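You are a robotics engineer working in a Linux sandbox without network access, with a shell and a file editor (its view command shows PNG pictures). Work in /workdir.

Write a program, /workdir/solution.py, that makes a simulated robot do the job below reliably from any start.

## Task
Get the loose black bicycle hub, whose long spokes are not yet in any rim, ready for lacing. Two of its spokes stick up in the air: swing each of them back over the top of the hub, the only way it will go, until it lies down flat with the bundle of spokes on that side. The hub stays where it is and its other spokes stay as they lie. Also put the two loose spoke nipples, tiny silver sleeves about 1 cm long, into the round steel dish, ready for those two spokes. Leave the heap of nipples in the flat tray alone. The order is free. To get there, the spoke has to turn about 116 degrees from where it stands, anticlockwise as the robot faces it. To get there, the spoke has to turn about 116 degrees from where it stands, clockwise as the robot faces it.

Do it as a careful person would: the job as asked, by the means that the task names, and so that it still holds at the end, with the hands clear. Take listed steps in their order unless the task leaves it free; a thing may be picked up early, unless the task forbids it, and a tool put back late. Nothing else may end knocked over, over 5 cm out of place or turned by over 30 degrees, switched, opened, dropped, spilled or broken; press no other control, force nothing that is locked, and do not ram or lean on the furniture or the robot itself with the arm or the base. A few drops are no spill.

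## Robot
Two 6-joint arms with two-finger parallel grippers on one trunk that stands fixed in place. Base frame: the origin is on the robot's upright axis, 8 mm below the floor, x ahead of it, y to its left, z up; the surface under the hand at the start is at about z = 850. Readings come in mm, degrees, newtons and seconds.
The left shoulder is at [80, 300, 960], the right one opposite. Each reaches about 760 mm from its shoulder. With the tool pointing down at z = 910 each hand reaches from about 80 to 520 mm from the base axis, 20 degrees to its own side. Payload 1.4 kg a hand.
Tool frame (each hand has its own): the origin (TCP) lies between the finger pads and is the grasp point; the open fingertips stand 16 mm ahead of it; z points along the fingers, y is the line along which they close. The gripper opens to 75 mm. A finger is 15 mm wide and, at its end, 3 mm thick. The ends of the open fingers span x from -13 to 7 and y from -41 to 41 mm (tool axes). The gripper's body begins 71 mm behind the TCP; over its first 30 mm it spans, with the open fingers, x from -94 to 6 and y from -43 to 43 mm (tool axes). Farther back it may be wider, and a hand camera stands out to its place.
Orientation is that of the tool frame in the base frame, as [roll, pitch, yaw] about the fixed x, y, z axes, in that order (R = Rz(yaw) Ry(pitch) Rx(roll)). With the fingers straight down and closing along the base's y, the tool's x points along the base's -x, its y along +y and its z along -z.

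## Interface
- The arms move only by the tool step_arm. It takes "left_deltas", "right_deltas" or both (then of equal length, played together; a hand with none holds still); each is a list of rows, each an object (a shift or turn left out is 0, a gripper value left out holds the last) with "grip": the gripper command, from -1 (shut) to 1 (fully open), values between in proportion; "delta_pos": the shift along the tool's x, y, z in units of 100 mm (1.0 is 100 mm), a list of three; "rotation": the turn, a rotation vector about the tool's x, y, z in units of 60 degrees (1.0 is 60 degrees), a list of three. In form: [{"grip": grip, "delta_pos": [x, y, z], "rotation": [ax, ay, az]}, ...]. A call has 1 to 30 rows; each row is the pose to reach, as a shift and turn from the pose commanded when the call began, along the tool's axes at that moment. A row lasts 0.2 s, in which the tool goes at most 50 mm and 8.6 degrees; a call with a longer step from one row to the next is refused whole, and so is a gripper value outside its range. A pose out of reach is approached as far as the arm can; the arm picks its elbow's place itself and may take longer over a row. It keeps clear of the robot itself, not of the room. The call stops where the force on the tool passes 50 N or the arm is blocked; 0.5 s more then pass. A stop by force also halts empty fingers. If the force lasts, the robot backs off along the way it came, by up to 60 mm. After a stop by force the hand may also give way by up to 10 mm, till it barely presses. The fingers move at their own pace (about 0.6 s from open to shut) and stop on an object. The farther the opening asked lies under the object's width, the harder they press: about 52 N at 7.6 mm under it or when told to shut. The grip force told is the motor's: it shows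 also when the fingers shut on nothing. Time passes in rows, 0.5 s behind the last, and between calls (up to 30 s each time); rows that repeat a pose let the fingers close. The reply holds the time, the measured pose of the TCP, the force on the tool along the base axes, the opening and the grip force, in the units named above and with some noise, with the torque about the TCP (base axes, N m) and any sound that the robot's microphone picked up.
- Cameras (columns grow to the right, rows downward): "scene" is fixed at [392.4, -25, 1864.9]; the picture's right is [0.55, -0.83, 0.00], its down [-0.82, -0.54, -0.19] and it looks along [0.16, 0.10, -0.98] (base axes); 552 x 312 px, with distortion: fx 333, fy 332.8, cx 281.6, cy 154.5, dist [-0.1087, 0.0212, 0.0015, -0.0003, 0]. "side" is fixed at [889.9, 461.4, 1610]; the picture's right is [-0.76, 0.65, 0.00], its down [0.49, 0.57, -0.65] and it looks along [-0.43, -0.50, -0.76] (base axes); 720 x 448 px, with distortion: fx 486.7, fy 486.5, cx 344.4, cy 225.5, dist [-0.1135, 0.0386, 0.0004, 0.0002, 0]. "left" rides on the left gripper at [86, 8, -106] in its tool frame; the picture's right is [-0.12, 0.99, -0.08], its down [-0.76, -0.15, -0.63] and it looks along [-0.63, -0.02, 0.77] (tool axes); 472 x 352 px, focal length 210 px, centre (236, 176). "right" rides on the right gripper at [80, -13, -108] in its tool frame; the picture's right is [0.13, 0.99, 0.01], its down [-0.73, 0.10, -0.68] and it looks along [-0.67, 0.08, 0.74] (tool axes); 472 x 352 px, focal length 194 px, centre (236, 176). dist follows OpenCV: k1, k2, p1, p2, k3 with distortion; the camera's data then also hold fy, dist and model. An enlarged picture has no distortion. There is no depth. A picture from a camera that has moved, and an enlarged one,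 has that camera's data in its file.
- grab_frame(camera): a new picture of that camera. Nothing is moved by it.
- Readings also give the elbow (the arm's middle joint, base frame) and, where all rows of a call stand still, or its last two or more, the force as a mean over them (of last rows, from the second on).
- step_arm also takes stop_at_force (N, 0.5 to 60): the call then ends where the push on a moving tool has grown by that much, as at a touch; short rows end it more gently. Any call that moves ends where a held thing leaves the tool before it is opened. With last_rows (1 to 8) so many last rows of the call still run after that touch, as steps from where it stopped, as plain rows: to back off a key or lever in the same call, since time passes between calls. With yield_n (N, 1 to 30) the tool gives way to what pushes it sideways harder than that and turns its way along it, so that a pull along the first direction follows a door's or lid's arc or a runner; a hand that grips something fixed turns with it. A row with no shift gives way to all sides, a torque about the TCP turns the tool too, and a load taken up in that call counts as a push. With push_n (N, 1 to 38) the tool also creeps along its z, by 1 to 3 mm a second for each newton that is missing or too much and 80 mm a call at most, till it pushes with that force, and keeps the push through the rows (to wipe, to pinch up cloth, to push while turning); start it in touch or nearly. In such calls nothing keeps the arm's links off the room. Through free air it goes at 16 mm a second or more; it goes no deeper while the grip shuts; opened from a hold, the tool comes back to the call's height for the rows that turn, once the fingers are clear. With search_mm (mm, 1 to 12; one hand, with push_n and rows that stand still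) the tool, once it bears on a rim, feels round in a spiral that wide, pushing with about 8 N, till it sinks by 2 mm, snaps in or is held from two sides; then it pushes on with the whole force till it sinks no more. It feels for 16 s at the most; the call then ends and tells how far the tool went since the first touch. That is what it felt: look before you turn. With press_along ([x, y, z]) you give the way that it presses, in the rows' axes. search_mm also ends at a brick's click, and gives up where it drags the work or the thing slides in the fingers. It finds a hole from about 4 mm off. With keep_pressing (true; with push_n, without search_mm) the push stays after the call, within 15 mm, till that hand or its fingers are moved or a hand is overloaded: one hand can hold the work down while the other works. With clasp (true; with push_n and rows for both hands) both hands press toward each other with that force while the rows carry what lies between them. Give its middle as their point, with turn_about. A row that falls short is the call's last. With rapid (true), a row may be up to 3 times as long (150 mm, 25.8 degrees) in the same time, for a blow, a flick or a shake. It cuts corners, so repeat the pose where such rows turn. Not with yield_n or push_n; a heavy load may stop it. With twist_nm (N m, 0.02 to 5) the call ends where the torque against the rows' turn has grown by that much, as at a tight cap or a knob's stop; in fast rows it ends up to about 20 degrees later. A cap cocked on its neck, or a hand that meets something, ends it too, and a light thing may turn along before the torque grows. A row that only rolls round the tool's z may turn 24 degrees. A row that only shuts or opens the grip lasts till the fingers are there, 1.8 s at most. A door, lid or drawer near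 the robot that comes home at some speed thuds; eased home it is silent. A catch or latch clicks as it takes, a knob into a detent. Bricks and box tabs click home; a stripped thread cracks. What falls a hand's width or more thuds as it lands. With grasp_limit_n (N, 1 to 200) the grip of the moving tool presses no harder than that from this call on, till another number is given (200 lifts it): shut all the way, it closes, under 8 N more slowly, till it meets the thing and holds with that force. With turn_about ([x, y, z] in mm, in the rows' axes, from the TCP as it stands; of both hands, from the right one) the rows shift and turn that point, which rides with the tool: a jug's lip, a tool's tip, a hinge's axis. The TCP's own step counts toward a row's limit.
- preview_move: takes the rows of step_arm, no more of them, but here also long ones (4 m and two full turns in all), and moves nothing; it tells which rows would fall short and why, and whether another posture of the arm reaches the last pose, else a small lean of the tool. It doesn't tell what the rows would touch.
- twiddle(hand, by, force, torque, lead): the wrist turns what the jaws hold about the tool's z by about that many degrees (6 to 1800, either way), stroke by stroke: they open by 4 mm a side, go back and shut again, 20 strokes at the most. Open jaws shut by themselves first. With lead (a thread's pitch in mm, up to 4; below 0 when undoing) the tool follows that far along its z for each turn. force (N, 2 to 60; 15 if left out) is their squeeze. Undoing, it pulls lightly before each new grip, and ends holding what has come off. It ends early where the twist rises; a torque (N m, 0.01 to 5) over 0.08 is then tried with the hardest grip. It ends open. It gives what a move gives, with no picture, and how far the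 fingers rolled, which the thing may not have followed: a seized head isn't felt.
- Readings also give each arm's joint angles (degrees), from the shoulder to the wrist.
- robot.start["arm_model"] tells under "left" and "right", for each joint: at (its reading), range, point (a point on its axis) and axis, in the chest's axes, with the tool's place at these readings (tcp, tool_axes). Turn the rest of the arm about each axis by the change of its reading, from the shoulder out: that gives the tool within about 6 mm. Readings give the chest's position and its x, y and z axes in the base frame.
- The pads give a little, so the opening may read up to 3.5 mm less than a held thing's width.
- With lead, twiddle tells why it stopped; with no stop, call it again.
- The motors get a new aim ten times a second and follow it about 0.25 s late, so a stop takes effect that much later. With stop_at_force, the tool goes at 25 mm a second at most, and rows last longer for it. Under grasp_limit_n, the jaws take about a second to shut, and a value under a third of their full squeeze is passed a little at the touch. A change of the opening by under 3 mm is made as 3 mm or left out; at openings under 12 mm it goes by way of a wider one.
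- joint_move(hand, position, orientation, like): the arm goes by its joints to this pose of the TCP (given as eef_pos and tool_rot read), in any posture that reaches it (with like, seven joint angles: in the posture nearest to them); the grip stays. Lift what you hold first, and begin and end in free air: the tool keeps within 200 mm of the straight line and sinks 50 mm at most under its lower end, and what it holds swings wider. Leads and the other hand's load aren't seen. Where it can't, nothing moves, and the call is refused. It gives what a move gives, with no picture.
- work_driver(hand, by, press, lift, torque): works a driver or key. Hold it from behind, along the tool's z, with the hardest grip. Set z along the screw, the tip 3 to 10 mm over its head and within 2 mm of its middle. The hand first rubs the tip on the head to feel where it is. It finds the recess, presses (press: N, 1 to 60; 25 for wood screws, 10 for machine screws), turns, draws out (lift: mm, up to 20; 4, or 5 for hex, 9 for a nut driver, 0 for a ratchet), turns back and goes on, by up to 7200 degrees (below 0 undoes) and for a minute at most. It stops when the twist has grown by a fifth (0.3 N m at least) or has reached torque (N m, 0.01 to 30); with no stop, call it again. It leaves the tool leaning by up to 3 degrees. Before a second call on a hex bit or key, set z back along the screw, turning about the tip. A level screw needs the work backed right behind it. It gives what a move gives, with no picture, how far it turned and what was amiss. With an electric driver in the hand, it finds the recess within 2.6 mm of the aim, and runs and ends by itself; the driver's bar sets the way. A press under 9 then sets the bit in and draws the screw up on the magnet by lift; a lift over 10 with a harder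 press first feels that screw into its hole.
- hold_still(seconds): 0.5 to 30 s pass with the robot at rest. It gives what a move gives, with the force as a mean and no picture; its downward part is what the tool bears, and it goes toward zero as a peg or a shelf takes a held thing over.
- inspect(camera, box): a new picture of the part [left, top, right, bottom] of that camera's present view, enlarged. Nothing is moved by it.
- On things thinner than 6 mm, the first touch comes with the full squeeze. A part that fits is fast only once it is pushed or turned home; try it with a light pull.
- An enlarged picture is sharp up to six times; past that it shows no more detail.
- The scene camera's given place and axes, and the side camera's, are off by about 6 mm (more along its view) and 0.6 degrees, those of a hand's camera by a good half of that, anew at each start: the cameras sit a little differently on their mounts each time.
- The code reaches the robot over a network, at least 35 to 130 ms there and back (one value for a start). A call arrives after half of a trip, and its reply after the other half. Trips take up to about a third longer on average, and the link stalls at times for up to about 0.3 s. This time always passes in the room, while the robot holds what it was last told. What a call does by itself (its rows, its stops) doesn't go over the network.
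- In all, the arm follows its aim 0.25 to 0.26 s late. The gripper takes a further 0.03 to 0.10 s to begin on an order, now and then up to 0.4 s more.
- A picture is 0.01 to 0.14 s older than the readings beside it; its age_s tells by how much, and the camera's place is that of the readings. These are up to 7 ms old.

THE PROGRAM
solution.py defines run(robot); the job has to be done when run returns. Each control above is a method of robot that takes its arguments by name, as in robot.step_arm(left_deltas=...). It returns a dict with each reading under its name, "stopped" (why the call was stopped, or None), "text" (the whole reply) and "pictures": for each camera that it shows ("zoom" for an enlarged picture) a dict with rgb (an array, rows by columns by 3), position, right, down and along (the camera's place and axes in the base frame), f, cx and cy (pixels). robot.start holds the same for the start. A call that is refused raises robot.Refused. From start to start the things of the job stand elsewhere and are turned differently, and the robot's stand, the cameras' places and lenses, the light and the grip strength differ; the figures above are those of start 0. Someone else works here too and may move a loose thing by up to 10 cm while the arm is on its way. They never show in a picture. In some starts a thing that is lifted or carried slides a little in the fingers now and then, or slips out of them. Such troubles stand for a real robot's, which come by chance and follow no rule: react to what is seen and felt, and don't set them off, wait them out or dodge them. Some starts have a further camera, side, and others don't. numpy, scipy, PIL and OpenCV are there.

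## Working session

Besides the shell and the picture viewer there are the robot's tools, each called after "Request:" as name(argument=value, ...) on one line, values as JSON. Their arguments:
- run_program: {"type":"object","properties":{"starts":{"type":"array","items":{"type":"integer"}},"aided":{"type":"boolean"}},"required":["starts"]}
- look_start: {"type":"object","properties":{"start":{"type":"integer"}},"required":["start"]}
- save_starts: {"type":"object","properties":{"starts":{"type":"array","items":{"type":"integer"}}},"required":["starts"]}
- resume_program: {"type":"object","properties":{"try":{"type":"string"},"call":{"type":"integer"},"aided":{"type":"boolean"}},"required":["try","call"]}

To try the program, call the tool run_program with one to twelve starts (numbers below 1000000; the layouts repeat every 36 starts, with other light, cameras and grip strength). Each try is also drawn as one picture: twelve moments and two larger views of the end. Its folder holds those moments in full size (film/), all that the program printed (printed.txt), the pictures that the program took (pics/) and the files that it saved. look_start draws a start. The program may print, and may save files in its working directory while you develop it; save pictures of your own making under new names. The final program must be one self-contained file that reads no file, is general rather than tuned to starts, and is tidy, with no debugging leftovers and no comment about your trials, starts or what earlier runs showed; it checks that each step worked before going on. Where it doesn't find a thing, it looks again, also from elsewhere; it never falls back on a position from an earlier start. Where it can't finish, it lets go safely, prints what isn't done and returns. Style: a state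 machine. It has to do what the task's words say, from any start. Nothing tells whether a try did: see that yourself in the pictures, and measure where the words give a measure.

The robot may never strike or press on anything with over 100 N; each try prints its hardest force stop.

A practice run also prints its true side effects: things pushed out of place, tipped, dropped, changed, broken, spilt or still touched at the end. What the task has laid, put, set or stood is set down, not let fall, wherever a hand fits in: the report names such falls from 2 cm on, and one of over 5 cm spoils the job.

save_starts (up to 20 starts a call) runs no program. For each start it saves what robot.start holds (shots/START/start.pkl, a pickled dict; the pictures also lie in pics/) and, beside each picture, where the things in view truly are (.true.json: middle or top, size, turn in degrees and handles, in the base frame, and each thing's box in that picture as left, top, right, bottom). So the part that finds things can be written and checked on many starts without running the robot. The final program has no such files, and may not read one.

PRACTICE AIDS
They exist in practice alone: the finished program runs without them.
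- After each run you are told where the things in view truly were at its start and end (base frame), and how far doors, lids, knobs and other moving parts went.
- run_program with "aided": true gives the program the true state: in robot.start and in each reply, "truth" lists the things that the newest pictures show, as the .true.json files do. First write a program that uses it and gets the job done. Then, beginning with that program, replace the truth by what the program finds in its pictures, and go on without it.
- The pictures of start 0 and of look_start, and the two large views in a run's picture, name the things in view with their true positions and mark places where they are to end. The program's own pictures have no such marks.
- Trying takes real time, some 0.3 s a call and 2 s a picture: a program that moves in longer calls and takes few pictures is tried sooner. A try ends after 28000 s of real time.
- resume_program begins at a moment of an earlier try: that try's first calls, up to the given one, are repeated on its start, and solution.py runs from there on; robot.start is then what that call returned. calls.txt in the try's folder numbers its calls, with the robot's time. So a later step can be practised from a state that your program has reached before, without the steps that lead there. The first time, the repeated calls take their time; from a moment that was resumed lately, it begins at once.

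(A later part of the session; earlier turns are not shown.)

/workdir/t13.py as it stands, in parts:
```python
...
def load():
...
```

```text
truly, at the start (base frame, mm): spoke middle [703.0, -43.0, 996.0], turned to -131.8 degrees (shut -132.0, open 132.0); spoke middle [660.0, 43.0, 988.0], turned to 131.8 degrees (shut -132.0, open 132.0); spoke nipple middle [480.0, -106.0, 839.0], turned -94.0 degrees; steel parts dish middle [387.0, 57.0, 858.0], turned -3.0 degrees; spoke nipple middle [509.0, 150.0, 839.0], turned -94.0 degrees; spoke middle [598.0, -157.0, 863.0], turned to -60.9 degrees (shut -132.0, open 132.0); spoke middle [608.0, -170.0, 856.0], turned to -17.8 degrees (shut -132.0, open 132.0); spoke middle [588.0, -137.0, 866.0], turned to -102.4 degrees (shut -132.0, open 132.0); spoke middle [593.0, 137.0, 863.0], turned to 61.4 degrees (shut -132.0, open 132.0); spoke middle [619.0, -170.0, 849.0], turned to 26.2 degrees (shut -132.0, open 132.0); spoke middle [610.0, 153.0, 856.0], turned to 17.7 degrees (shut -132.0, open 132.0); spoke middle [633.0, -160.0, 845.0], turned to 68.6 degrees (shut -132.0, open 132.0); spoke middle [642.0, -168.0, 847.0], turned to 47.8 degrees (shut -132.0, open 132.0); spoke middle [633.0, 155.0, 848.0], turned to -25.9 degrees (shut -132.0, open 132.0); spoke middle [649.0, -172.0, 862.0], turned to -38.4 degrees (shut -132.0, open 132.0); spoke middle [654.0, -159.0, 867.0], turned to -80.5 degrees (shut -132.0, open 132.0)
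truly, at the end (base frame, mm): spoke middle [721.0, 153.0, 852.0], turned to -15.8 degrees (shut -132.0, open 132.0); spoke middle [646.0, -176.0, 854.0], turned to 4.8 degrees (shut -132.0, open 132.0); spoke nipple middle [395.0, 32.0, 853.0], turned -89.0 degrees; steel parts dish middle [387.0, 57.0, 858.0], turned -3.0 degrees; spoke nipple middle [408.0, 73.0, 853.0], turned -100.0 degrees; rear axle nut middle [366.0, -709.0, 841.0], turned -92.0 degrees; reflector bag middle [636.0, -536.0, 869.0], turned -94.0 degrees
truly, parts that move: spoke turns from -132 (shut) to 132 (open) degrees: -131.8 at the start, -131.8 to -131.8 on the way, -131.8 at the end; spoke turns from -132 (shut) to 132 (open) degrees: 131.8 at the start, 131.8 to 131.8 on the way, 131.8 at the end; spoke turns from -132 (shut) to 132 (open) degrees: -60.9 at the start, -60.9 to -60.9 on the way, -60.9 at the end; spoke turns from -132 (shut) to 132 (open) degrees: -17.8 at the start, -17.9 to -17.8 on the way, -17.9 at the end; spoke turns from -132 (shut) to 132 (open) degrees: -102.4 at the start, -102.4 to -102.4 on the way, -102.4 at the end; spoke turns from -132 (shut) to 132 (open) degrees: 61.4 at the start, 61.4 to 61.4 on the way, 61.4 at the end; spoke turns from -132 (shut) to 132 (open) degrees: 26.2 at the start, 26.2 to 26.2 on the way, 26.2 at the end; spoke turns from -132 (shut) to 132 (open) degrees: 17.7 at the start, 17.7 to 18 on the way, 18 at the end
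Both spokes lie flat and both nipples are in the dish.

start 174: the program ran to its end; ended at 276 s after 193 calls; force stops 0; side effects: none; picture: runs/017_start174/film.png
truly, at the start (base frame, mm): spoke middle [583.0, 34.0, 895.0], turned to -131.8 degrees (shut -132.0, open 132.0); spoke middle [540.0, 109.0, 888.0], turned to 131.8 degrees (shut -132.0, open 132.0); steel parts dish middle [311.0, 94.0, 771.0], turned 167.0 degrees; spoke nipple middle [402.0, 174.0, 754.0], turned -90.0 degrees; spoke middle [474.0, 190.0, 776.0], turned to 61.4 degrees (shut -132.0, open 132.0); spoke middle [489.0, 205.0, 769.0], turned to 17.8 degrees (shut -132.0, open 132.0); spoke middle [485.0, -56.0, 778.0], turned to -102.4 degrees (shut -132.0, open 132.0); spoke middle [509.0, 208.0, 762.0], turned to -25.9 degrees (shut -132.0, open 132.0); spoke middle [495.0, -74.0, 776.0], turned to -60.9 degrees (shut -132.0, open 132.0); spoke middle [547.0, 196.0, 780.0], turned to 80.3 degrees (shut -132.0, open 132.0); spoke middle [504.0, -85.0, 769.0], turned to -17.7 degrees (shut -132.0, open 132.0); spoke middle [527.0, 199.0, 759.0], turned to -68.9 degrees (shut -132.0, open 132.0); spoke middle [545.0, 208.0, 775.0], turned to 38.1 degrees (shut -132.0, open 132.0); spoke middle [537.0, 191.0, 759.0], turned to -89.2 degrees (shut -132.0, open 132.0); spoke middle [542.0, 212.0, 768.0], turned to -5.2 degrees (shut -132.0, open 132.0); spoke middle [540.0, 205.0, 761.0], turned to -48.1 degrees (shut -132.0, open 132.0)
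truly, at the end (base frame, mm): spoke middle [588.0, 211.0, 766.0], turned to -15.8 degrees (shut -132.0, open 132.0); spoke middle [538.0, -88.0, 768.0], turned to 4.9 degrees (shut -132.0, open 132.0); spoke nipple middle [319.0, 70.0, 767.0], turned -93.0 degrees; steel parts dish middle [311.0, 94.0, 771.0], turned 167.0 degrees; spoke nipple middle [326.0, 112.0, 767.0], turned -90.0 degrees; reflector bag middle [554.0, -434.0, 782.0], turned -90.0 degrees; spoke key middle [425.0, -613.0, 756.0], turned -80.0 degrees; spoke middle [474.0, 190.0, 776.0], turned to 61.7 degrees (shut -132.0, open 132.0); spoke middle [489.0, 205.0, 770.0], turned to 18.0 degrees (shut -132.0, open 132.0); spoke middle [509.0, 208.0, 762.0], turned to -25.6 degrees (shut -132.0, open 132.0)
truly, parts that move: spoke turns from -132 (shut) to 132 (open) degrees: -131.8 at the start, -131.8 to -131.8 on the way, -131.8 at the end; spoke turns from -132 (shut) to 132 (open) degrees: 131.8 at the start, 4.8 to 131.8 on the way, 4.9 at the end; spoke turns from -132 (shut) to 132 (open) degrees: 61.4 at the start, 61.4 to 61.4 on the way, 61.4 at the end; spoke turns from -132 (shut) to 132 (open) degrees: 17.8 at the start, 17.8 to 17.8 on the way, 17.8 at the end; spoke turns from -132 (shut) to 132 (open) degrees: -102.4 at the start, -102.4 to -102.4 on the way, -102.4 at the end; spoke turns from -132 (shut) to 132 (open) degrees: -25.9 at the start, -25.9 to -25.6 on the way, -25.6 at the end; spoke turns from -132 (shut) to 132 (open) degrees: -60.9 at the start, -60.9 to -60.9 on the way, -60.9 at the end; spoke turns from -132 (shut) to 132 (open) degrees: 80.3 at the start, 80.3 to 80.3 on the way, 80.3 at the end
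Both spokes lie flat and both nipples are in the dish.

start 176: the program ran to its end; ended at 318 s after 223 calls; force stops 0; side effects: none; picture: runs/017_start176/film.png
truly, at the start (base frame, mm): spoke middle [660.0, -9.0, 993.0], turned to -131.8 degrees (shut -132.0, open 132.0); spoke middle [616.0, 77.0, 985.0], turned to 131.8 degrees (shut -132.0, open 132.0); spoke nipple middle [438.0, -75.0, 836.0], turned -93.0 degrees; steel parts dish middle [346.0, 140.0, 855.0], turned 73.0 degrees; spoke nipple middle [463.0, 182.0, 836.0], turned -93.0 degrees; spoke middle [547.0, 171.0, 860.0], turned to 61.4 degrees (shut -132.0, open 132.0); spoke middle [564.0, 186.0, 853.0], turned to 17.8 degrees (shut -132.0, open 132.0); spoke middle [586.0, 189.0, 845.0], turned to -25.9 degrees (shut -132.0, open 132.0); spoke middle [566.0, -137.0, 853.0], turned to -17.7 degrees (shut -132.0, open 132.0); spoke middle [556.0, -125.0, 860.0], turned to -60.9 degrees (shut -132.0, open 132.0); spoke middle [577.0, -138.0, 846.0], turned to 26.2 degrees (shut -132.0, open 132.0); spoke middle [546.0, -104.0, 863.0], turned to -102.4 degrees (shut -132.0, open 132.0); spoke middle [606.0, 177.0, 841.0], turned to -68.9 degrees (shut -132.0, open 132.0); spoke middle [624.0, 191.0, 851.0], turned to -5.2 degrees (shut -132.0, open 132.0); spoke middle [621.0, 184.0, 843.0], turned to -48.1 degrees (shut -132.0, open 132.0); spoke middle [627.0, 187.0, 859.0], turned to 38.1 degrees (shut -132.0, open 132.0)
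truly, at the end (base frame, mm): spoke middle [675.0, 188.0, 849.0], turned to -15.8 degrees (shut -132.0, open 132.0); spoke middle [607.0, -143.0, 851.0], turned to 4.9 degrees (shut -132.0, open 132.0); spoke nipple middle [348.0, 112.0, 850.0], turned -76.0 degrees; steel parts dish middle [346.0, 140.0, 855.0], turned 73.0 degrees; spoke nipple middle [373.0, 148.0, 850.0], turned -95.0 degrees; reflector bag middle [600.0, -503.0, 866.0], turned -93.0 degrees; front axle nut middle [317.0, -715.0, 838.0], turned -93.0 degrees; rear axle nut middle [303.0, -729.0, 838.0], turned -113.0 degrees; spoke middle [547.0, 170.0, 860.0], turned to 61.7 degrees (shut -132.0, open 132.0); spoke key middle [447.0, -695.0, 838.0], turned -83.0 degrees; spoke middle [564.0, 186.0, 853.0], turned to 18.0 degrees (shut -132.0, open 132.0); spoke middle [586.0, 189.0, 845.0], turned to -25.6 degrees (shut -132.0, open 132.0)
truly, parts that move: spoke turns from -132 (shut) to 132 (open) degrees: -131.8 at the start, -131.8 to -131.8 on the way, -131.8 at the end; spoke turns from -132 (shut) to 132 (open) degrees: 131.8 at the start, 131.8 to 131.8 on the way, 131.8 at the end; spoke turns from -132 (shut) to 132 (open) degrees: 61.4 at the start, 61.4 to 61.4 on the way, 61.4 at the end; spoke turns from -132 (shut) to 132 (open) degrees: 17.8 at the start, 17.8 to 17.8 on the way, 17.8 at the end; spoke turns from -132 (shut) to 132 (open) degrees: -25.9 at the start, -25.9 to -25.9 on the way, -25.9 at the end; spoke turns from -132 (shut) to 132 (open) degrees: -17.7 at the start, -17.7 to -17.7 on the way, -17.7 at the end; spoke turns from -132 (shut) to 132 (open) degrees: -60.9 at the start, -60.9 to -60.9 on the way, -60.9 at the end; spoke turns from -132 (shut) to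 132 (open) degrees: 26.2 at the start, 26.2 to 26.2 on the way, 26.2 at the end
Both spokes lie flat and both nipples are in the dish.

start 177: the program ran to its end; ended at 308 s after 200 calls; force stops 0; side effects: none; picture: runs/017_start177/film.png
truly, at the start (base frame, mm): spoke middle [632.0, 1.0, 991.0], turned to -131.8 degrees (shut -132.0, open 132.0); spoke middle [585.0, 85.0, 983.0], turned to 131.8 degrees (shut -132.0, open 132.0); spoke nipple middle [411.0, -73.0, 833.0], turned -91.0 degrees; steel parts dish middle [325.0, 87.0, 855.0], turned -67.0 degrees; spoke nipple middle [428.0, 185.0, 833.0], turned -91.0 degrees; spoke middle [513.0, 176.0, 858.0], turned to 61.5 degrees (shut -132.0, open 132.0); spoke middle [530.0, 192.0, 850.0], turned to 17.8 degrees (shut -132.0, open 132.0); spoke middle [552.0, 196.0, 842.0], turned to -25.9 degrees (shut -132.0, open 132.0); spoke middle [572.0, 185.0, 839.0], turned to -68.9 degrees (shut -132.0, open 132.0); spoke middle [589.0, 200.0, 848.0], turned to -5.2 degrees (shut -132.0, open 132.0); spoke middle [541.0, -131.0, 850.0], turned to -17.7 degrees (shut -132.0, open 132.0); spoke middle [586.0, 192.0, 841.0], turned to -48.1 degrees (shut -132.0, open 132.0); spoke middle [592.0, 195.0, 857.0], turned to 38.1 degrees (shut -132.0, open 132.0); spoke middle [531.0, -118.0, 858.0], turned to -60.9 degrees (shut -132.0, open 132.0); spoke middle [583.0, 176.0, 838.0], turned to -89.2 degrees (shut -132.0, open 132.0); spoke middle [552.0, -131.0, 844.0], turned to 26.2 degrees (shut -132.0, open 132.0)
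truly, at the end (base frame, mm): spoke middle [639.0, 197.0, 847.0], turned to -15.8 degrees (shut -132.0, open 132.0); spoke middle [576.0, -135.0, 849.0], turned to 4.9 degrees (shut -132.0, open 132.0); spoke nipple middle [342.0, 79.0, 850.0], turned -87.0 degrees; steel parts dish middle [325.0, 87.0, 855.0], turned -67.0 degrees; spoke nipple middle [331.0, 120.0, 850.0], turned -113.0 degrees; rear axle nut middle [321.0, -668.0, 836.0], turned -78.0 degrees; reflector bag middle [586.0, -496.0, 864.0], turned -91.0 degrees; spoke middle [513.0, 176.0, 858.0], turned to 61.7 degrees (shut -132.0, open 132.0); spoke middle [530.0, 192.0, 851.0], turned to 18.0 degrees (shut -132.0, open 132.0); front axle nut middle [342.0, -720.0, 836.0], turned -115.0 degrees; spoke key middle [439.0, -693.0, 836.0], turned -81.0 degrees; spoke middle [552.0, 196.0, 843.0], turned to -25.6 degrees (shut -132.0, open 132.0); spoke middle [531.0, -118.0, 858.0], turned to -61.0 degrees (shut -132.0, open 132.0); spoke middle [592.0, 195.0, 857.0], turned to 38.3 degrees (shut -132.0, open 132.0); spoke middle [572.0, 185.0, 840.0], turned to -68.7 degrees (shut -132.0, open 132.0); spoke middle [589.0, 199.0, 849.0], turned to -4.9 degrees (shut -132.0, open 132.0)
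truly, parts that move: spoke turns from -132 (shut) to 132 (open) degrees: -131.8 at the start, -131.8 to -15.8 on the way, -15.8 at the end; spoke turns from -132 (shut) to 132 (open) degrees: 131.8 at the start, 131.8 to 131.8 on the way, 131.8 at the end; spoke turns from -132 (shut) to 132 (open) degrees: 61.5 at the start, 61.5 to 61.5 on the way, 61.5 at the end; spoke turns from -132 (shut) to 132 (open) degrees: 17.8 at the start, 17.8 to 17.8 on the way, 17.8 at the end; spoke turns from -132 (shut) to 132 (open) degrees: -25.9 at the start, -25.9 to -25.9 on the way, -25.9 at the end; spoke turns from -132 (shut) to 132 (open) degrees: -68.9 at the start, -68.9 to -68.9 on the way, -68.9 at the end; spoke turns from -132 (shut) to 132 (open) degrees: -5.2 at the start, -5.2 to -5.2 on the way, -5.2 at the end; spoke turns from -132 (shut) to 132 (open) degrees: -17.7 at the start, -17.7 to -17.7 on the way, -17.7 at the end
Both spokes lie flat and both nipples are in the dish.

start 179: the program ran to its end; ended at 251 s after 164 calls; force stops 0; side effects: none; picture: runs/017_start179/film.png
truly, at the start (base frame, mm): spoke middle [604.0, -27.0, 905.0], turned to -131.8 degrees (shut -132.0, open 132.0); spoke middle [568.0, 52.0, 898.0], turned to 131.8 degrees (shut -132.0, open 132.0); steel parts dish middle [374.0, 27.0, 781.0], turned 179.0 degrees; rear axle nut middle [235.0, -654.0, 765.0], turned -44.0 degrees; spoke key middle [377.0, -658.0, 765.0], turned -86.0 degrees; front axle nut middle [269.0, -691.0, 765.0], turned -53.0 degrees; reflector bag middle [526.0, -493.0, 791.0], turned -96.0 degrees; spoke middle [511.0, 140.0, 785.0], turned to 61.4 degrees (shut -132.0, open 132.0); spoke middle [527.0, 153.0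, 779.0], turned to 17.8 degrees (shut -132.0, open 132.0); spoke middle [547.0, 154.0, 771.0], turned to -25.9 degrees (shut -132.0, open 132.0); spanner middle [299.0, -747.0, 765.0], turned -14.0 degrees; spoke middle [495.0, -107.0, 788.0], turned to -102.4 degrees (shut -132.0, open 132.0); spoke middle [565.0, 143.0, 769.0], turned to -68.9 degrees (shut -132.0, open 132.0); spoke middle [585.0, 138.0, 789.0], turned to 80.2 degrees (shut -132.0, open 132.0); spoke middle [584.0, 151.0, 784.0], turned to 38.1 degrees (shut -132.0, open 132.0); spoke middle [574.0, 135.0, 768.0], turned to -89.2 degrees (shut -132.0, open 132.0)
truly, at the end (base frame, mm): spoke middle [629.0, 149.0, 775.0], turned to -15.8 degrees (shut -132.0, open 132.0); spoke middle [543.0, -145.0, 777.0], turned to 4.8 degrees (shut -132.0, open 132.0); spoke nipple middle [384.0, 3.0, 777.0], turned -87.0 degrees; steel parts dish middle [374.0, 27.0, 781.0], turned 179.0 degrees; spoke nipple middle [380.0, 42.0, 777.0], turned -105.0 degrees; reflector bag middle [526.0, -493.0, 791.0], turned -96.0 degrees; rear axle nut middle [235.0, -654.0, 765.0], turned -44.0 degrees; spoke key middle [377.0, -658.0, 765.0], turned -86.0 degrees; front axle nut middle [269.0, -691.0, 765.0], turned -53.0 degrees
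truly, parts that move: spoke turns from -132 (shut) to 132 (open) degrees: -131.8 at the start, -131.8 to -131.8 on the way, -131.8 at the end; spoke turns from -132 (shut) to 132 (open) degrees: 131.8 at the start, 131.8 to 131.8 on the way, 131.8 at the end; spoke turns from -132 (shut) to 132 (open) degrees: 61.4 at the start, 61.4 to 61.7 on the way, 61.7 at the end; spoke turns from -132 (shut) to 132 (open) degrees: 17.8 at the start, 17.8 to 18 on the way, 18 at the end; spoke turns from -132 (shut) to 132 (open) degrees: -25.9 at the start, -25.9 to -25.9 on the way, -25.9 at the end; spoke turns from -132 (shut) to 132 (open) degrees: -102.4 at the start, -102.4 to -102.4 on the way, -102.4 at the end; spoke turns from -132 (shut) to 132 (open) degrees: -68.9 at the start, -68.9 to -68.9 on the way, -68.9 at the end; spoke turns from -132 (shut) to 132 (open) degrees: 80.2 at the start, 80.2 to 80.2 on the way, 80.2 at the end
Both spokes lie flat and both nipples are in the dish.
```

View /workdir/runs/017_start166/film.png

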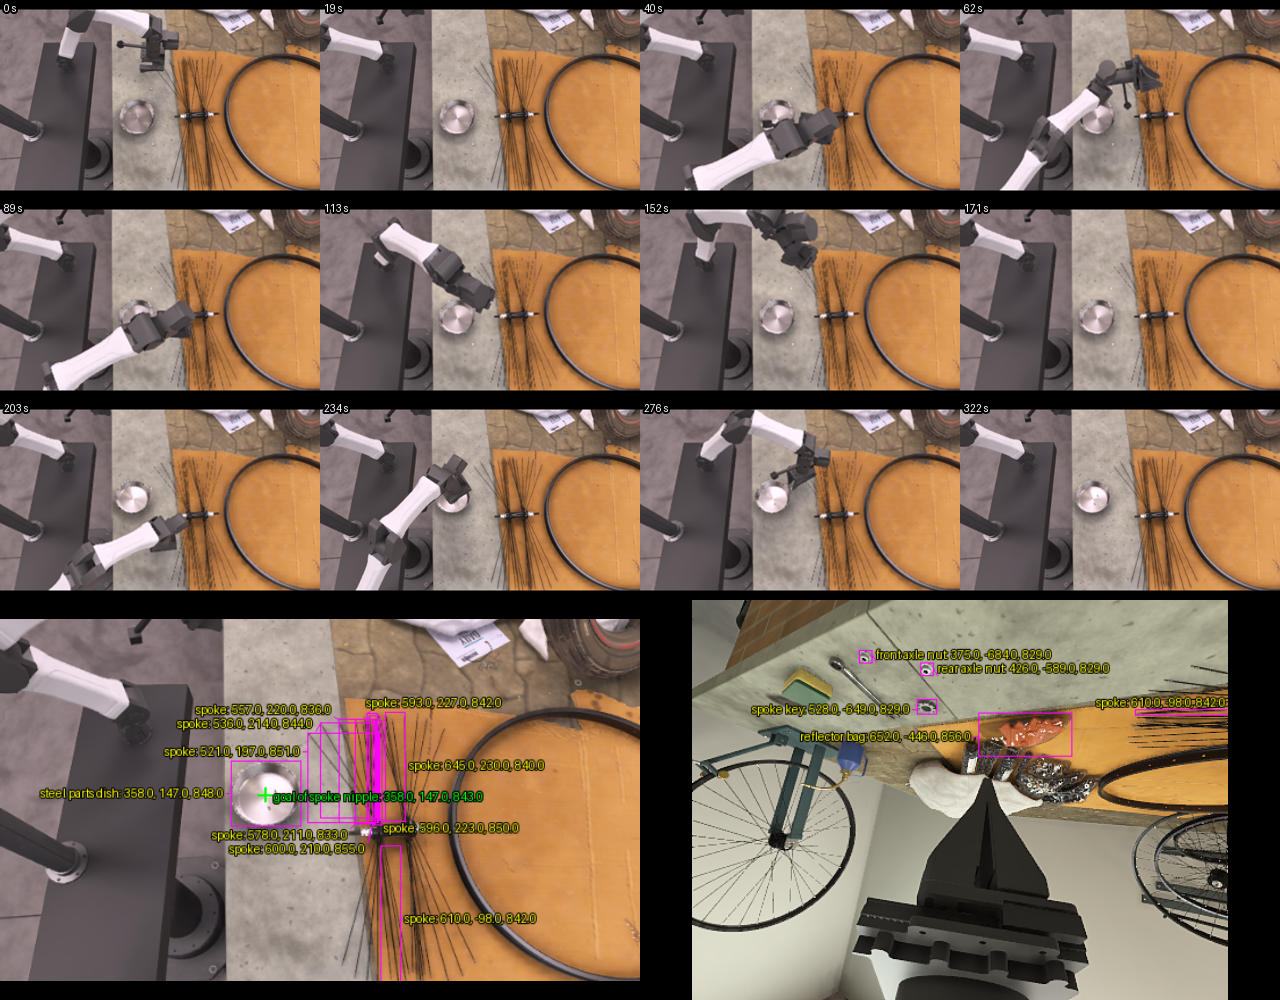

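```bash
cd /workdir; ls runs/017_start166 runs/017_start166/film; ls runs/017_start166/pics | wc -l;  ls runs/017_start166/pics | head -20; head -5 runs/017_start166/calls.txt | cut -c1-200; cat runs/017_start*/printed.txt | sort | uniq -c
```

```text
runs/017_start166:
calls.txt
film
film.png
pics
printed.txt
solution.py

runs/017_start166/film:
00_0s.png
01_19s.png
02_40s.png
03_62s.png
04_89s.png
05_113s.png
06_152s.png
07_171s.png
08_203s.png
09_234s.png
10_276s.png
11_322s.png
196
000_left.json
000_left.png
000_right.json
000_right.png
000_scene.json
000_scene.png
000_side.json
000_side.png
009_scene.json
009_scene.png
010_zoom.json
010_zoom.png
011_zoom.json
011_zoom.png
015_right.json
015_right.png
018_right.json
018_right.png
022_right.json
022_right.png
1 2.0 s step_arm
2 7.0 s step_arm
3 9.4 s step_arm
4 11.3 s step_arm
5 16.3 s step_arm
     12 Both spokes lie flat and both nipples are in the dish.
```

```bash
cd /workdir && awk '$2>165 && $2<206' runs/017_start166/calls.txt | tr '\n' ';' | cut -c1-1200; echo; cat runs/017_start166/pics/015_right.json | cut -c1-500; echo; for s in 166 167 179; do ls runs/017_start$s/pics/*_left.png runs/017_start$s/pics/*_right.png | xargs -n1 basename | sort | tr '\n' ' '; echo; done; python3 - <<'E'
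import json,glob
for s in (165,166,168):
    print(s,[ (f[-13:-10],[round(v) for v in json.load(open(f))['position']]) for f in sorted(glob.glob(f'runs/017_start{s}/pics/*_zoom.json')) if json.load(open(f))['position'][2]<1300][:6])
E
```

```text
92 169.4 s step_arm;93 171.3 s step_arm;94 178.1 s step_arm;95 182.3 s step_arm;96 182.5 s inspect;97 183.1 s inspect;98 183.9 s inspect;99 184.5 s inspect;100 190.0 s step_arm;101 190.2 s inspect;102 190.7 s inspect;103 191.6 s inspect;104 192.2 s inspect;105 194.3 s step_arm;106 195.2 s step_arm;107 197.0 s step_arm;108 197.9 s step_arm;109 199.0 s step_arm;110 199.9 s step_arm;111 201.2 s step_arm;112 202.6 s step_arm;113 203.7 s step_arm;114 205.1 s step_arm;

{"position": [385.8, -146.4, 1142.2], "right": [-0.7652, 0.558, -0.3211], "down": [-0.0383, 0.4583, 0.888], "along": [0.6427, 0.6917, -0.3293], "f": 199.2, "cx": 236.0, "cy": 176.0, "age_s": 0.043}

000_left.png 000_right.png 015_right.png 018_right.png 022_right.png 047_right.png 049_right.png 053_right.png 062_left.png 064_left.png 067_left.png 092_left.png 094_left.png 096_left.png 099_left.png 159_right.png 
000_left.png 000_right.png 016_right.png 019_right.png 021_right.png 043_right.png 045_right.png 048_right.png 057_left.png 060_left.png 064_left.png 085_left.png 087_left.png 091_left.png 094_left.png 149_right.png 
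000_left.png 000_right.png 014_right.png 017_right.png 019_right.png 042_right.png 044_right.png 047_right.png 056_left.png 059_left.png 061_left.png 084_left.png 086_left.png 089_left.png 092_left.png 135_left.png 
165 [('023', [348, -94, 1066]), ('094', [334, 120, 1072]), ('095', [334, 120, 1072]), ('098', [339, 150, 941]), ('099', [339, 150, 941]), ('101', [346, 145, 942])]
166 [('025', [385, -46, 1127]), ('101', [380, 142, 1149]), ('102', [380, 142, 1149]), ('103', [380, 142, 1149]), ('104', [380, 142, 1149]), ('105', [380, 142, 1149])]
168 [('010', [946, 590, 1292]), ('021', [946, 590, 1292]), ('023', [418, -109, 1159]), ('025', [946, 590, 1292]), ('029', [946, 590, 1292]), ('031', [946, 590, 1292])]
```

```bash
cd /workdir && python3 - <<'E'
import json,glob,cv2,numpy as np
def tile(f,t):
    im=cv2.resize(cv2.imread(f),(400,290),interpolation=cv2.INTER_AREA); cv2.putText(im,t,(3,16),0,.55,(0,255,255),2); return im
rows=[[tile(f'runs/017_start{s}/pics/{n}.png',f'{s} {n}') for s,n in r] for r in (((166,'015_right'),(167,'016_right'),(179,'014_right')),((166,'092_left'),(167,'085_left'),(179,'084_left')))]
fs=sorted(glob.glob('runs/017_start166/pics/*_zoom.json'))
P=[json.load(open(f))['position'] for f in fs]
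k=[i for i,p in enumerate(P) if p[2]<1060][0]
print([(fs[i][-13:-10],np.round(P[i])) for i in range(k-3,k+4)])
rows.append([tile(fs[i][:-4]+'png','166 '+fs[i][-13:-5]) for i in (k-1,k,k+2)])
cv2.imwrite('v/a.png',np.vstack([np.hstack(r) for r in rows]))
E
```

```text
[('107', array([ 380.,  142., 1149.])), ('109', array([ 440., -229., 1784.])), ('110', array([ 440., -229., 1784.])), ('117', array([355., -69., 997.])), ('118', array([355., -69., 997.])), ('119', array([ 440., -229., 1784.])), ('120', array([355., -69., 997.]))]
```

View /workdir/v/a.png

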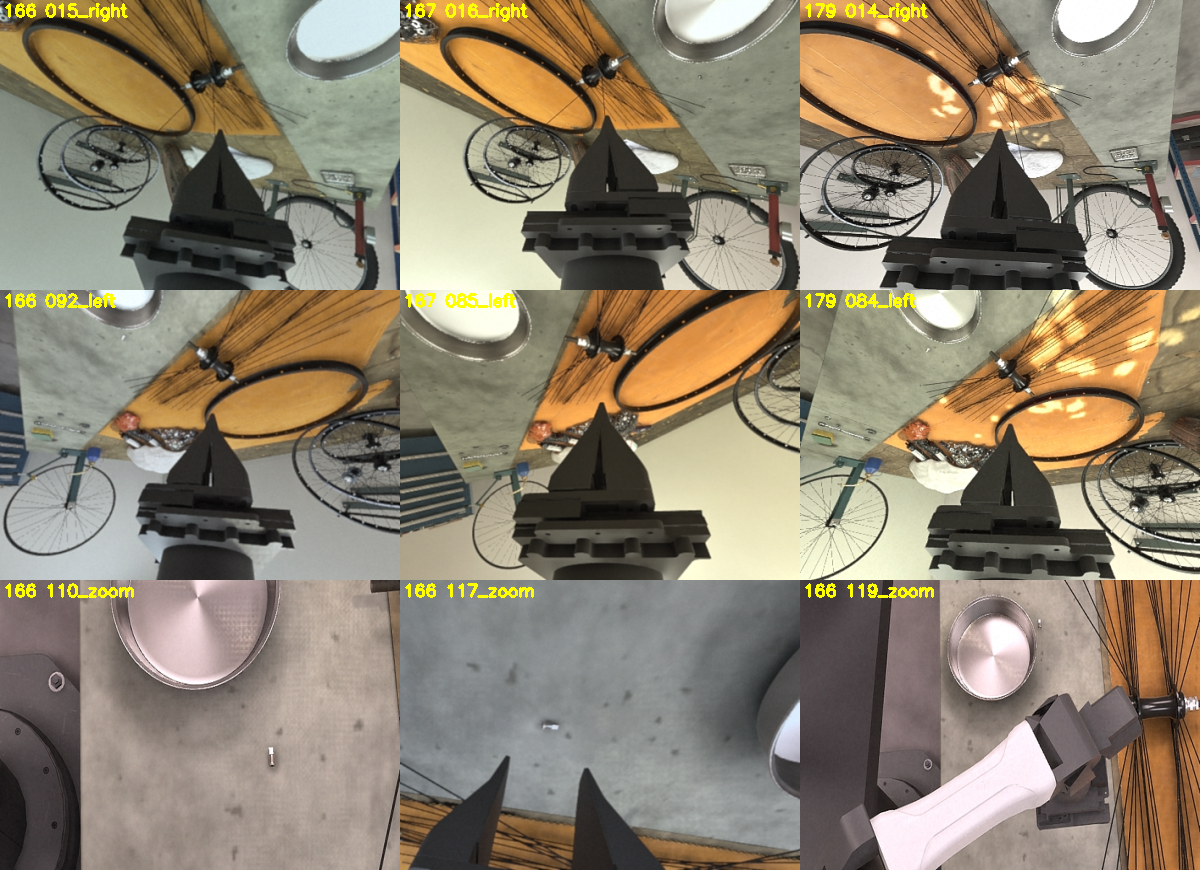

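Request:
run_program(starts=[48211,730564,9125,512877,264030,881349,35718,607992,153401,999026,420683,77464])

```text
start 48211: the program ran to its end; ended at 251 s after 171 calls; force stops 0; side effects: none; picture: runs/018_start48211/film.png
truly, at the start (base frame, mm): spoke middle [575.0, 27.0, 880.0], turned to -131.8 degrees (shut -132.0, open 132.0); spoke middle [533.0, 101.0, 873.0], turned to 131.8 degrees (shut -132.0, open 132.0); steel parts dish middle [295.0, 57.0, 759.0], turned -97.0 degrees; spoke nipple middle [397.0, 168.0, 740.0], turned -91.0 degrees; spoke middle [469.0, 183.0, 762.0], turned to 61.4 degrees (shut -132.0, open 132.0); spoke middle [484.0, 197.0, 755.0], turned to 17.8 degrees (shut -132.0, open 132.0); spoke middle [504.0, 200.0, 748.0], turned to -25.9 degrees (shut -132.0, open 132.0); spoke middle [475.0, -61.0, 764.0], turned to -102.4 degrees (shut -132.0, open 132.0); spoke middle [542.0, 187.0, 765.0], turned to 80.2 degrees (shut -132.0, open 132.0); spoke middle [540.0, 200.0, 761.0], turned to 38.1 degrees (shut -132.0, open 132.0); spoke middle [485.0, -79.0, 762.0], turned to -60.9 degrees (shut -132.0, open 132.0); spoke middle [522.0, 190.0, 745.0], turned to -68.9 degrees (shut -132.0, open 132.0); spoke middle [537.0, 203.0, 753.0], turned to -5.2 degrees (shut -132.0, open 132.0); spoke middle [534.0, 196.0, 747.0], turned to -48.1 degrees (shut -132.0, open 132.0); spoke middle [531.0, 183.0, 745.0], turned to -89.2 degrees (shut -132.0, open 132.0); spoke middle [494.0, -90.0, 755.0], turned to -17.8 degrees (shut -132.0, open 132.0)
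truly, at the end (base frame, mm): spoke middle [587.0, 201.0, 752.0], turned to -15.8 degrees (shut -132.0, open 132.0); spoke middle [523.0, -93.0, 754.0], turned to 4.9 degrees (shut -132.0, open 132.0); spoke nipple middle [307.0, 52.0, 755.0], turned -100.0 degrees; steel parts dish middle [296.0, 60.0, 759.0], turned -98.0 degrees; spoke nipple middle [301.0, 91.0, 755.0], turned -127.0 degrees; spoke middle [469.0, 183.0, 762.0], turned to 61.7 degrees (shut -132.0, open 132.0); front axle nut middle [243.0, -633.0, 742.0], turned -112.0 degrees; reflector bag middle [537.0, -436.0, 767.0], turned -91.0 degrees; spoke middle [484.0, 197.0, 756.0], turned to 18.0 degrees (shut -132.0, open 132.0); rear axle nut middle [318.0, -643.0, 742.0], turned -141.0 degrees
truly, parts that move: spoke turns from -132 (shut) to 132 (open) degrees: -131.8 at the start, -131.8 to -131.8 on the way, -131.8 at the end; spoke turns from -132 (shut) to 132 (open) degrees: 131.8 at the start, 131.8 to 131.8 on the way, 131.8 at the end; spoke turns from -132 (shut) to 132 (open) degrees: 61.4 at the start, 61.4 to 61.7 on the way, 61.7 at the end; spoke turns from -132 (shut) to 132 (open) degrees: 17.8 at the start, 17.8 to 17.8 on the way, 17.8 at the end; spoke turns from -132 (shut) to 132 (open) degrees: -25.9 at the start, -25.9 to -25.9 on the way, -25.9 at the end; spoke turns from -132 (shut) to 132 (open) degrees: -102.4 at the start, -102.5 to -102.4 on the way, -102.5 at the end; spoke turns from -132 (shut) to 132 (open) degrees: 80.2 at the start, 80.2 to 80.2 on the way, 80.2 at the end; spoke turns from -132 (shut) to 132 (open) degrees: 38.1 at the start, 38.1 to 38.1 on the way, 38.1 at the end
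Both spokes lie flat and both nipples are in the dish.

start 730564: the program ran to its end; ended at 249 s after 165 calls; force stops 0; side effects: none; picture: runs/018_start730564/film.png
truly, at the start (base frame, mm): spoke middle [613.0, 64.0, 966.0], turned to -131.8 degrees (shut -132.0, open 132.0); spoke middle [564.0, 142.0, 959.0], turned to 131.8 degrees (shut -132.0, open 132.0); steel parts dish middle [317.0, 125.0, 834.0], turned 173.0 degrees; spoke nipple middle [407.0, 231.0, 815.0], turned -88.0 degrees; spoke middle [490.0, 226.0, 838.0], turned to 61.4 degrees (shut -132.0, open 132.0); spoke middle [505.0, 243.0, 832.0], turned to 17.8 degrees (shut -132.0, open 132.0); spoke middle [526.0, 247.0, 824.0], turned to -25.9 degrees (shut -132.0, open 132.0); spoke middle [546.0, 238.0, 821.0], turned to -68.9 degrees (shut -132.0, open 132.0); spoke middle [562.0, 253.0, 830.0], turned to -5.2 degrees (shut -132.0, open 132.0); spoke middle [565.0, 249.0, 837.0], turned to 38.1 degrees (shut -132.0, open 132.0); spoke middle [560.0, 245.0, 823.0], turned to -48.1 degrees (shut -132.0, open 132.0); spoke middle [557.0, 230.0, 820.0], turned to -89.2 degrees (shut -132.0, open 132.0); spoke middle [568.0, 236.0, 842.0], turned to 80.2 degrees (shut -132.0, open 132.0); spoke middle [601.0, 241.0, 842.0], turned to 69.9 degrees (shut -132.0, open 132.0); spoke middle [604.0, 252.0, 836.0], turned to 27.3 degrees (shut -132.0, open 132.0); reflector bag middle [594.0, -414.0, 845.0], turned -88.0 degrees
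truly, at the end (base frame, mm): spoke middle [614.0, 253.0, 828.0], turned to -15.8 degrees (shut -132.0, open 132.0); spoke middle [576.0, -69.0, 830.0], turned to 4.8 degrees (shut -132.0, open 132.0); spoke nipple middle [331.0, 106.0, 830.0], turned -89.0 degrees; steel parts dish middle [317.0, 125.0, 834.0], turned 173.0 degrees; spoke nipple middle [331.0, 144.0, 830.0], turned -93.0 degrees; rear axle nut middle [386.0, -566.0, 817.0], turned -118.0 degrees; spoke middle [490.0, 226.0, 839.0], turned to 61.7 degrees (shut -132.0, open 132.0); spoke middle [505.0, 243.0, 832.0], turned to 18.0 degrees (shut -132.0, open 132.0); spoke middle [526.0, 247.0, 824.0], turned to -25.6 degrees (shut -132.0, open 132.0); front axle nut middle [367.0, -638.0, 817.0], turned -71.0 degrees; spoke middle [565.0, 249.0, 838.0], turned to 38.3 degrees (shut -132.0, open 132.0); spoke middle [562.0, 253.0, 830.0], turned to -5.0 degrees (shut -132.0, open 132.0); spoke middle [546.0, 238.0, 821.0], turned to -68.7 degrees (shut -132.0, open 132.0); spoke middle [568.0, 236.0, 843.0], turned to 80.5 degrees (shut -132.0, open 132.0); spoke middle [560.0, 245.0, 823.0], turned to -47.8 degrees (shut -132.0, open 132.0); spoke key middle [463.0, -611.0, 817.0], turned -78.0 degrees
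truly, parts that move: spoke turns from -132 (shut) to 132 (open) degrees: -131.8 at the start, -131.8 to -131.8 on the way, -131.8 at the end; spoke turns from -132 (shut) to 132 (open) degrees: 131.8 at the start, 4.8 to 131.8 on the way, 4.8 at the end; spoke turns from -132 (shut) to 132 (open) degrees: 61.4 at the start, 61.4 to 61.4 on the way, 61.4 at the end; spoke turns from -132 (shut) to 132 (open) degrees: 17.8 at the start, 17.8 to 17.8 on the way, 17.8 at the end; spoke turns from -132 (shut) to 132 (open) degrees: -25.9 at the start, -25.9 to -25.9 on the way, -25.9 at the end; spoke turns from -132 (shut) to 132 (open) degrees: -68.9 at the start, -68.9 to -68.7 on the way, -68.7 at the end; spoke turns from -132 (shut) to 132 (open) degrees: -5.2 at the start, -5.2 to -5.2 on the way, -5.2 at the end; spoke turns from -132 (shut) to 132 (open) degrees: 38.1 at the start, 38.1 to 38.1 on the way, 38.1 at the end
Both spokes lie flat and both nipples are in the dish.

start 9125: the program ran to its end; ended at 284 s after 186 calls; force stops 0; side effects: none; picture: runs/018_start9125/film.png
truly, at the start (base frame, mm): spoke middle [459.0, 383.0, 891.0], turned to -131.8 degrees (shut -132.0, open 132.0); spoke middle [377.0, 409.0, 884.0], turned to 131.8 degrees (shut -132.0, open 132.0); steel parts dish middle [230.0, 229.0, 768.0], turned -120.0 degrees; spoke middle [275.0, 445.0, 765.0], turned to 17.8 degrees (shut -132.0, open 132.0); spoke middle [274.0, 424.0, 772.0], turned to 61.5 degrees (shut -132.0, open 132.0); spoke middle [314.0, 486.0, 771.0], turned to 38.1 degrees (shut -132.0, open 132.0); spoke middle [288.0, 461.0, 758.0], turned to -25.9 degrees (shut -132.0, open 132.0); spoke middle [324.0, 478.0, 775.0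], turned to 80.3 degrees (shut -132.0, open 132.0); spoke middle [310.0, 487.0, 763.0], turned to -5.2 degrees (shut -132.0, open 132.0); spoke middle [312.0, 480.0, 757.0], turned to -48.1 degrees (shut -132.0, open 132.0); spoke middle [344.0, 501.0, 775.0], turned to 69.9 degrees (shut -132.0, open 132.0); spoke middle [340.0, 511.0, 769.0], turned to 27.3 degrees (shut -132.0, open 132.0); spoke middle [307.0, 467.0, 755.0], turned to -68.9 degrees (shut -132.0, open 132.0); spoke middle [320.0, 468.0, 755.0], turned to -89.2 degrees (shut -132.0, open 132.0); spoke middle [350.0, 510.0, 756.0], turned to -58.5 degrees (shut -132.0, open 132.0); spoke middle [366.0, 529.0, 758.0], turned to -37.4 degrees (shut -132.0, open 132.0)
truly, at the end (base frame, mm): spoke middle [346.0, 519.0, 762.0], turned to -15.8 degrees (shut -132.0, open 132.0); spoke middle [508.0, 262.0, 764.0], turned to 4.9 degrees (shut -132.0, open 132.0); spoke nipple middle [258.0, 217.0, 764.0], turned -16.0 degrees; steel parts dish middle [229.0, 229.0, 768.0], turned -120.0 degrees; spoke nipple middle [230.0, 251.0, 764.0], turned -76.0 degrees; spoke middle [274.0, 424.0, 772.0], turned to 61.7 degrees (shut -132.0, open 132.0); spoke middle [275.0, 445.0, 766.0], turned to 18.0 degrees (shut -132.0, open 132.0); spoke middle [324.0, 478.0, 776.0], turned to 80.5 degrees (shut -132.0, open 132.0); spoke middle [314.0, 486.0, 771.0], turned to 38.3 degrees (shut -132.0, open 132.0); spoke middle [288.0, 461.0, 758.0], turned to -25.6 degrees (shut -132.0, open 132.0); spoke middle [344.0, 501.0, 775.0], turned to 70.1 degrees (shut -132.0, open 132.0); spoke middle [310.0, 487.0, 764.0], turned to -5.0 degrees (shut -132.0, open 132.0); spoke middle [307.0, 467.0, 756.0], turned to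 -68.7 degrees (shut -132.0, open 132.0); spoke middle [312.0, 480.0, 757.0], turned to -47.8 degrees (shut -132.0, open 132.0); spoke middle [320.0, 468.0, 755.0], turned to -89.0 degrees (shut -132.0, open 132.0); spoked rear hub middle [425.0, 389.0, 779.0], turned -48.0 degrees
truly, parts that move: spoke turns from -132 (shut) to 132 (open) degrees: -131.8 at the start, -131.8 to -131.8 on the way, -131.8 at the end; spoke turns from -132 (shut) to 132 (open) degrees: 131.8 at the start, 4.8 to 131.8 on the way, 4.9 at the end; spoke turns from -132 (shut) to 132 (open) degrees: 17.8 at the start, 17.8 to 17.8 on the way, 17.8 at the end; spoke turns from -132 (shut) to 132 (open) degrees: 61.5 at the start, 61.5 to 61.5 on the way, 61.5 at the end; spoke turns from -132 (shut) to 132 (open) degrees: 38.1 at the start, 38.1 to 38.1 on the way, 38.1 at the end; spoke turns from -132 (shut) to 132 (open) degrees: -25.9 at the start, -25.9 to -25.9 on the way, -25.9 at the end; spoke turns from -132 (shut) to 132 (open) degrees: 80.3 at the start, 80.3 to 80.5 on the way, 80.5 at the end; spoke turns from -132 (shut) to 132 (open) degrees: -5.2 at the start, -5.2 to -5.2 on the way, -5.2 at the end
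Setback: the nipple is not between the fingers.
Both spokes lie flat and both nipples are in the dish.

start 512877: the program ran to its end; ended at 249 s after 167 calls; force stops 0; side effects: none; picture: runs/018_start512877/film.png
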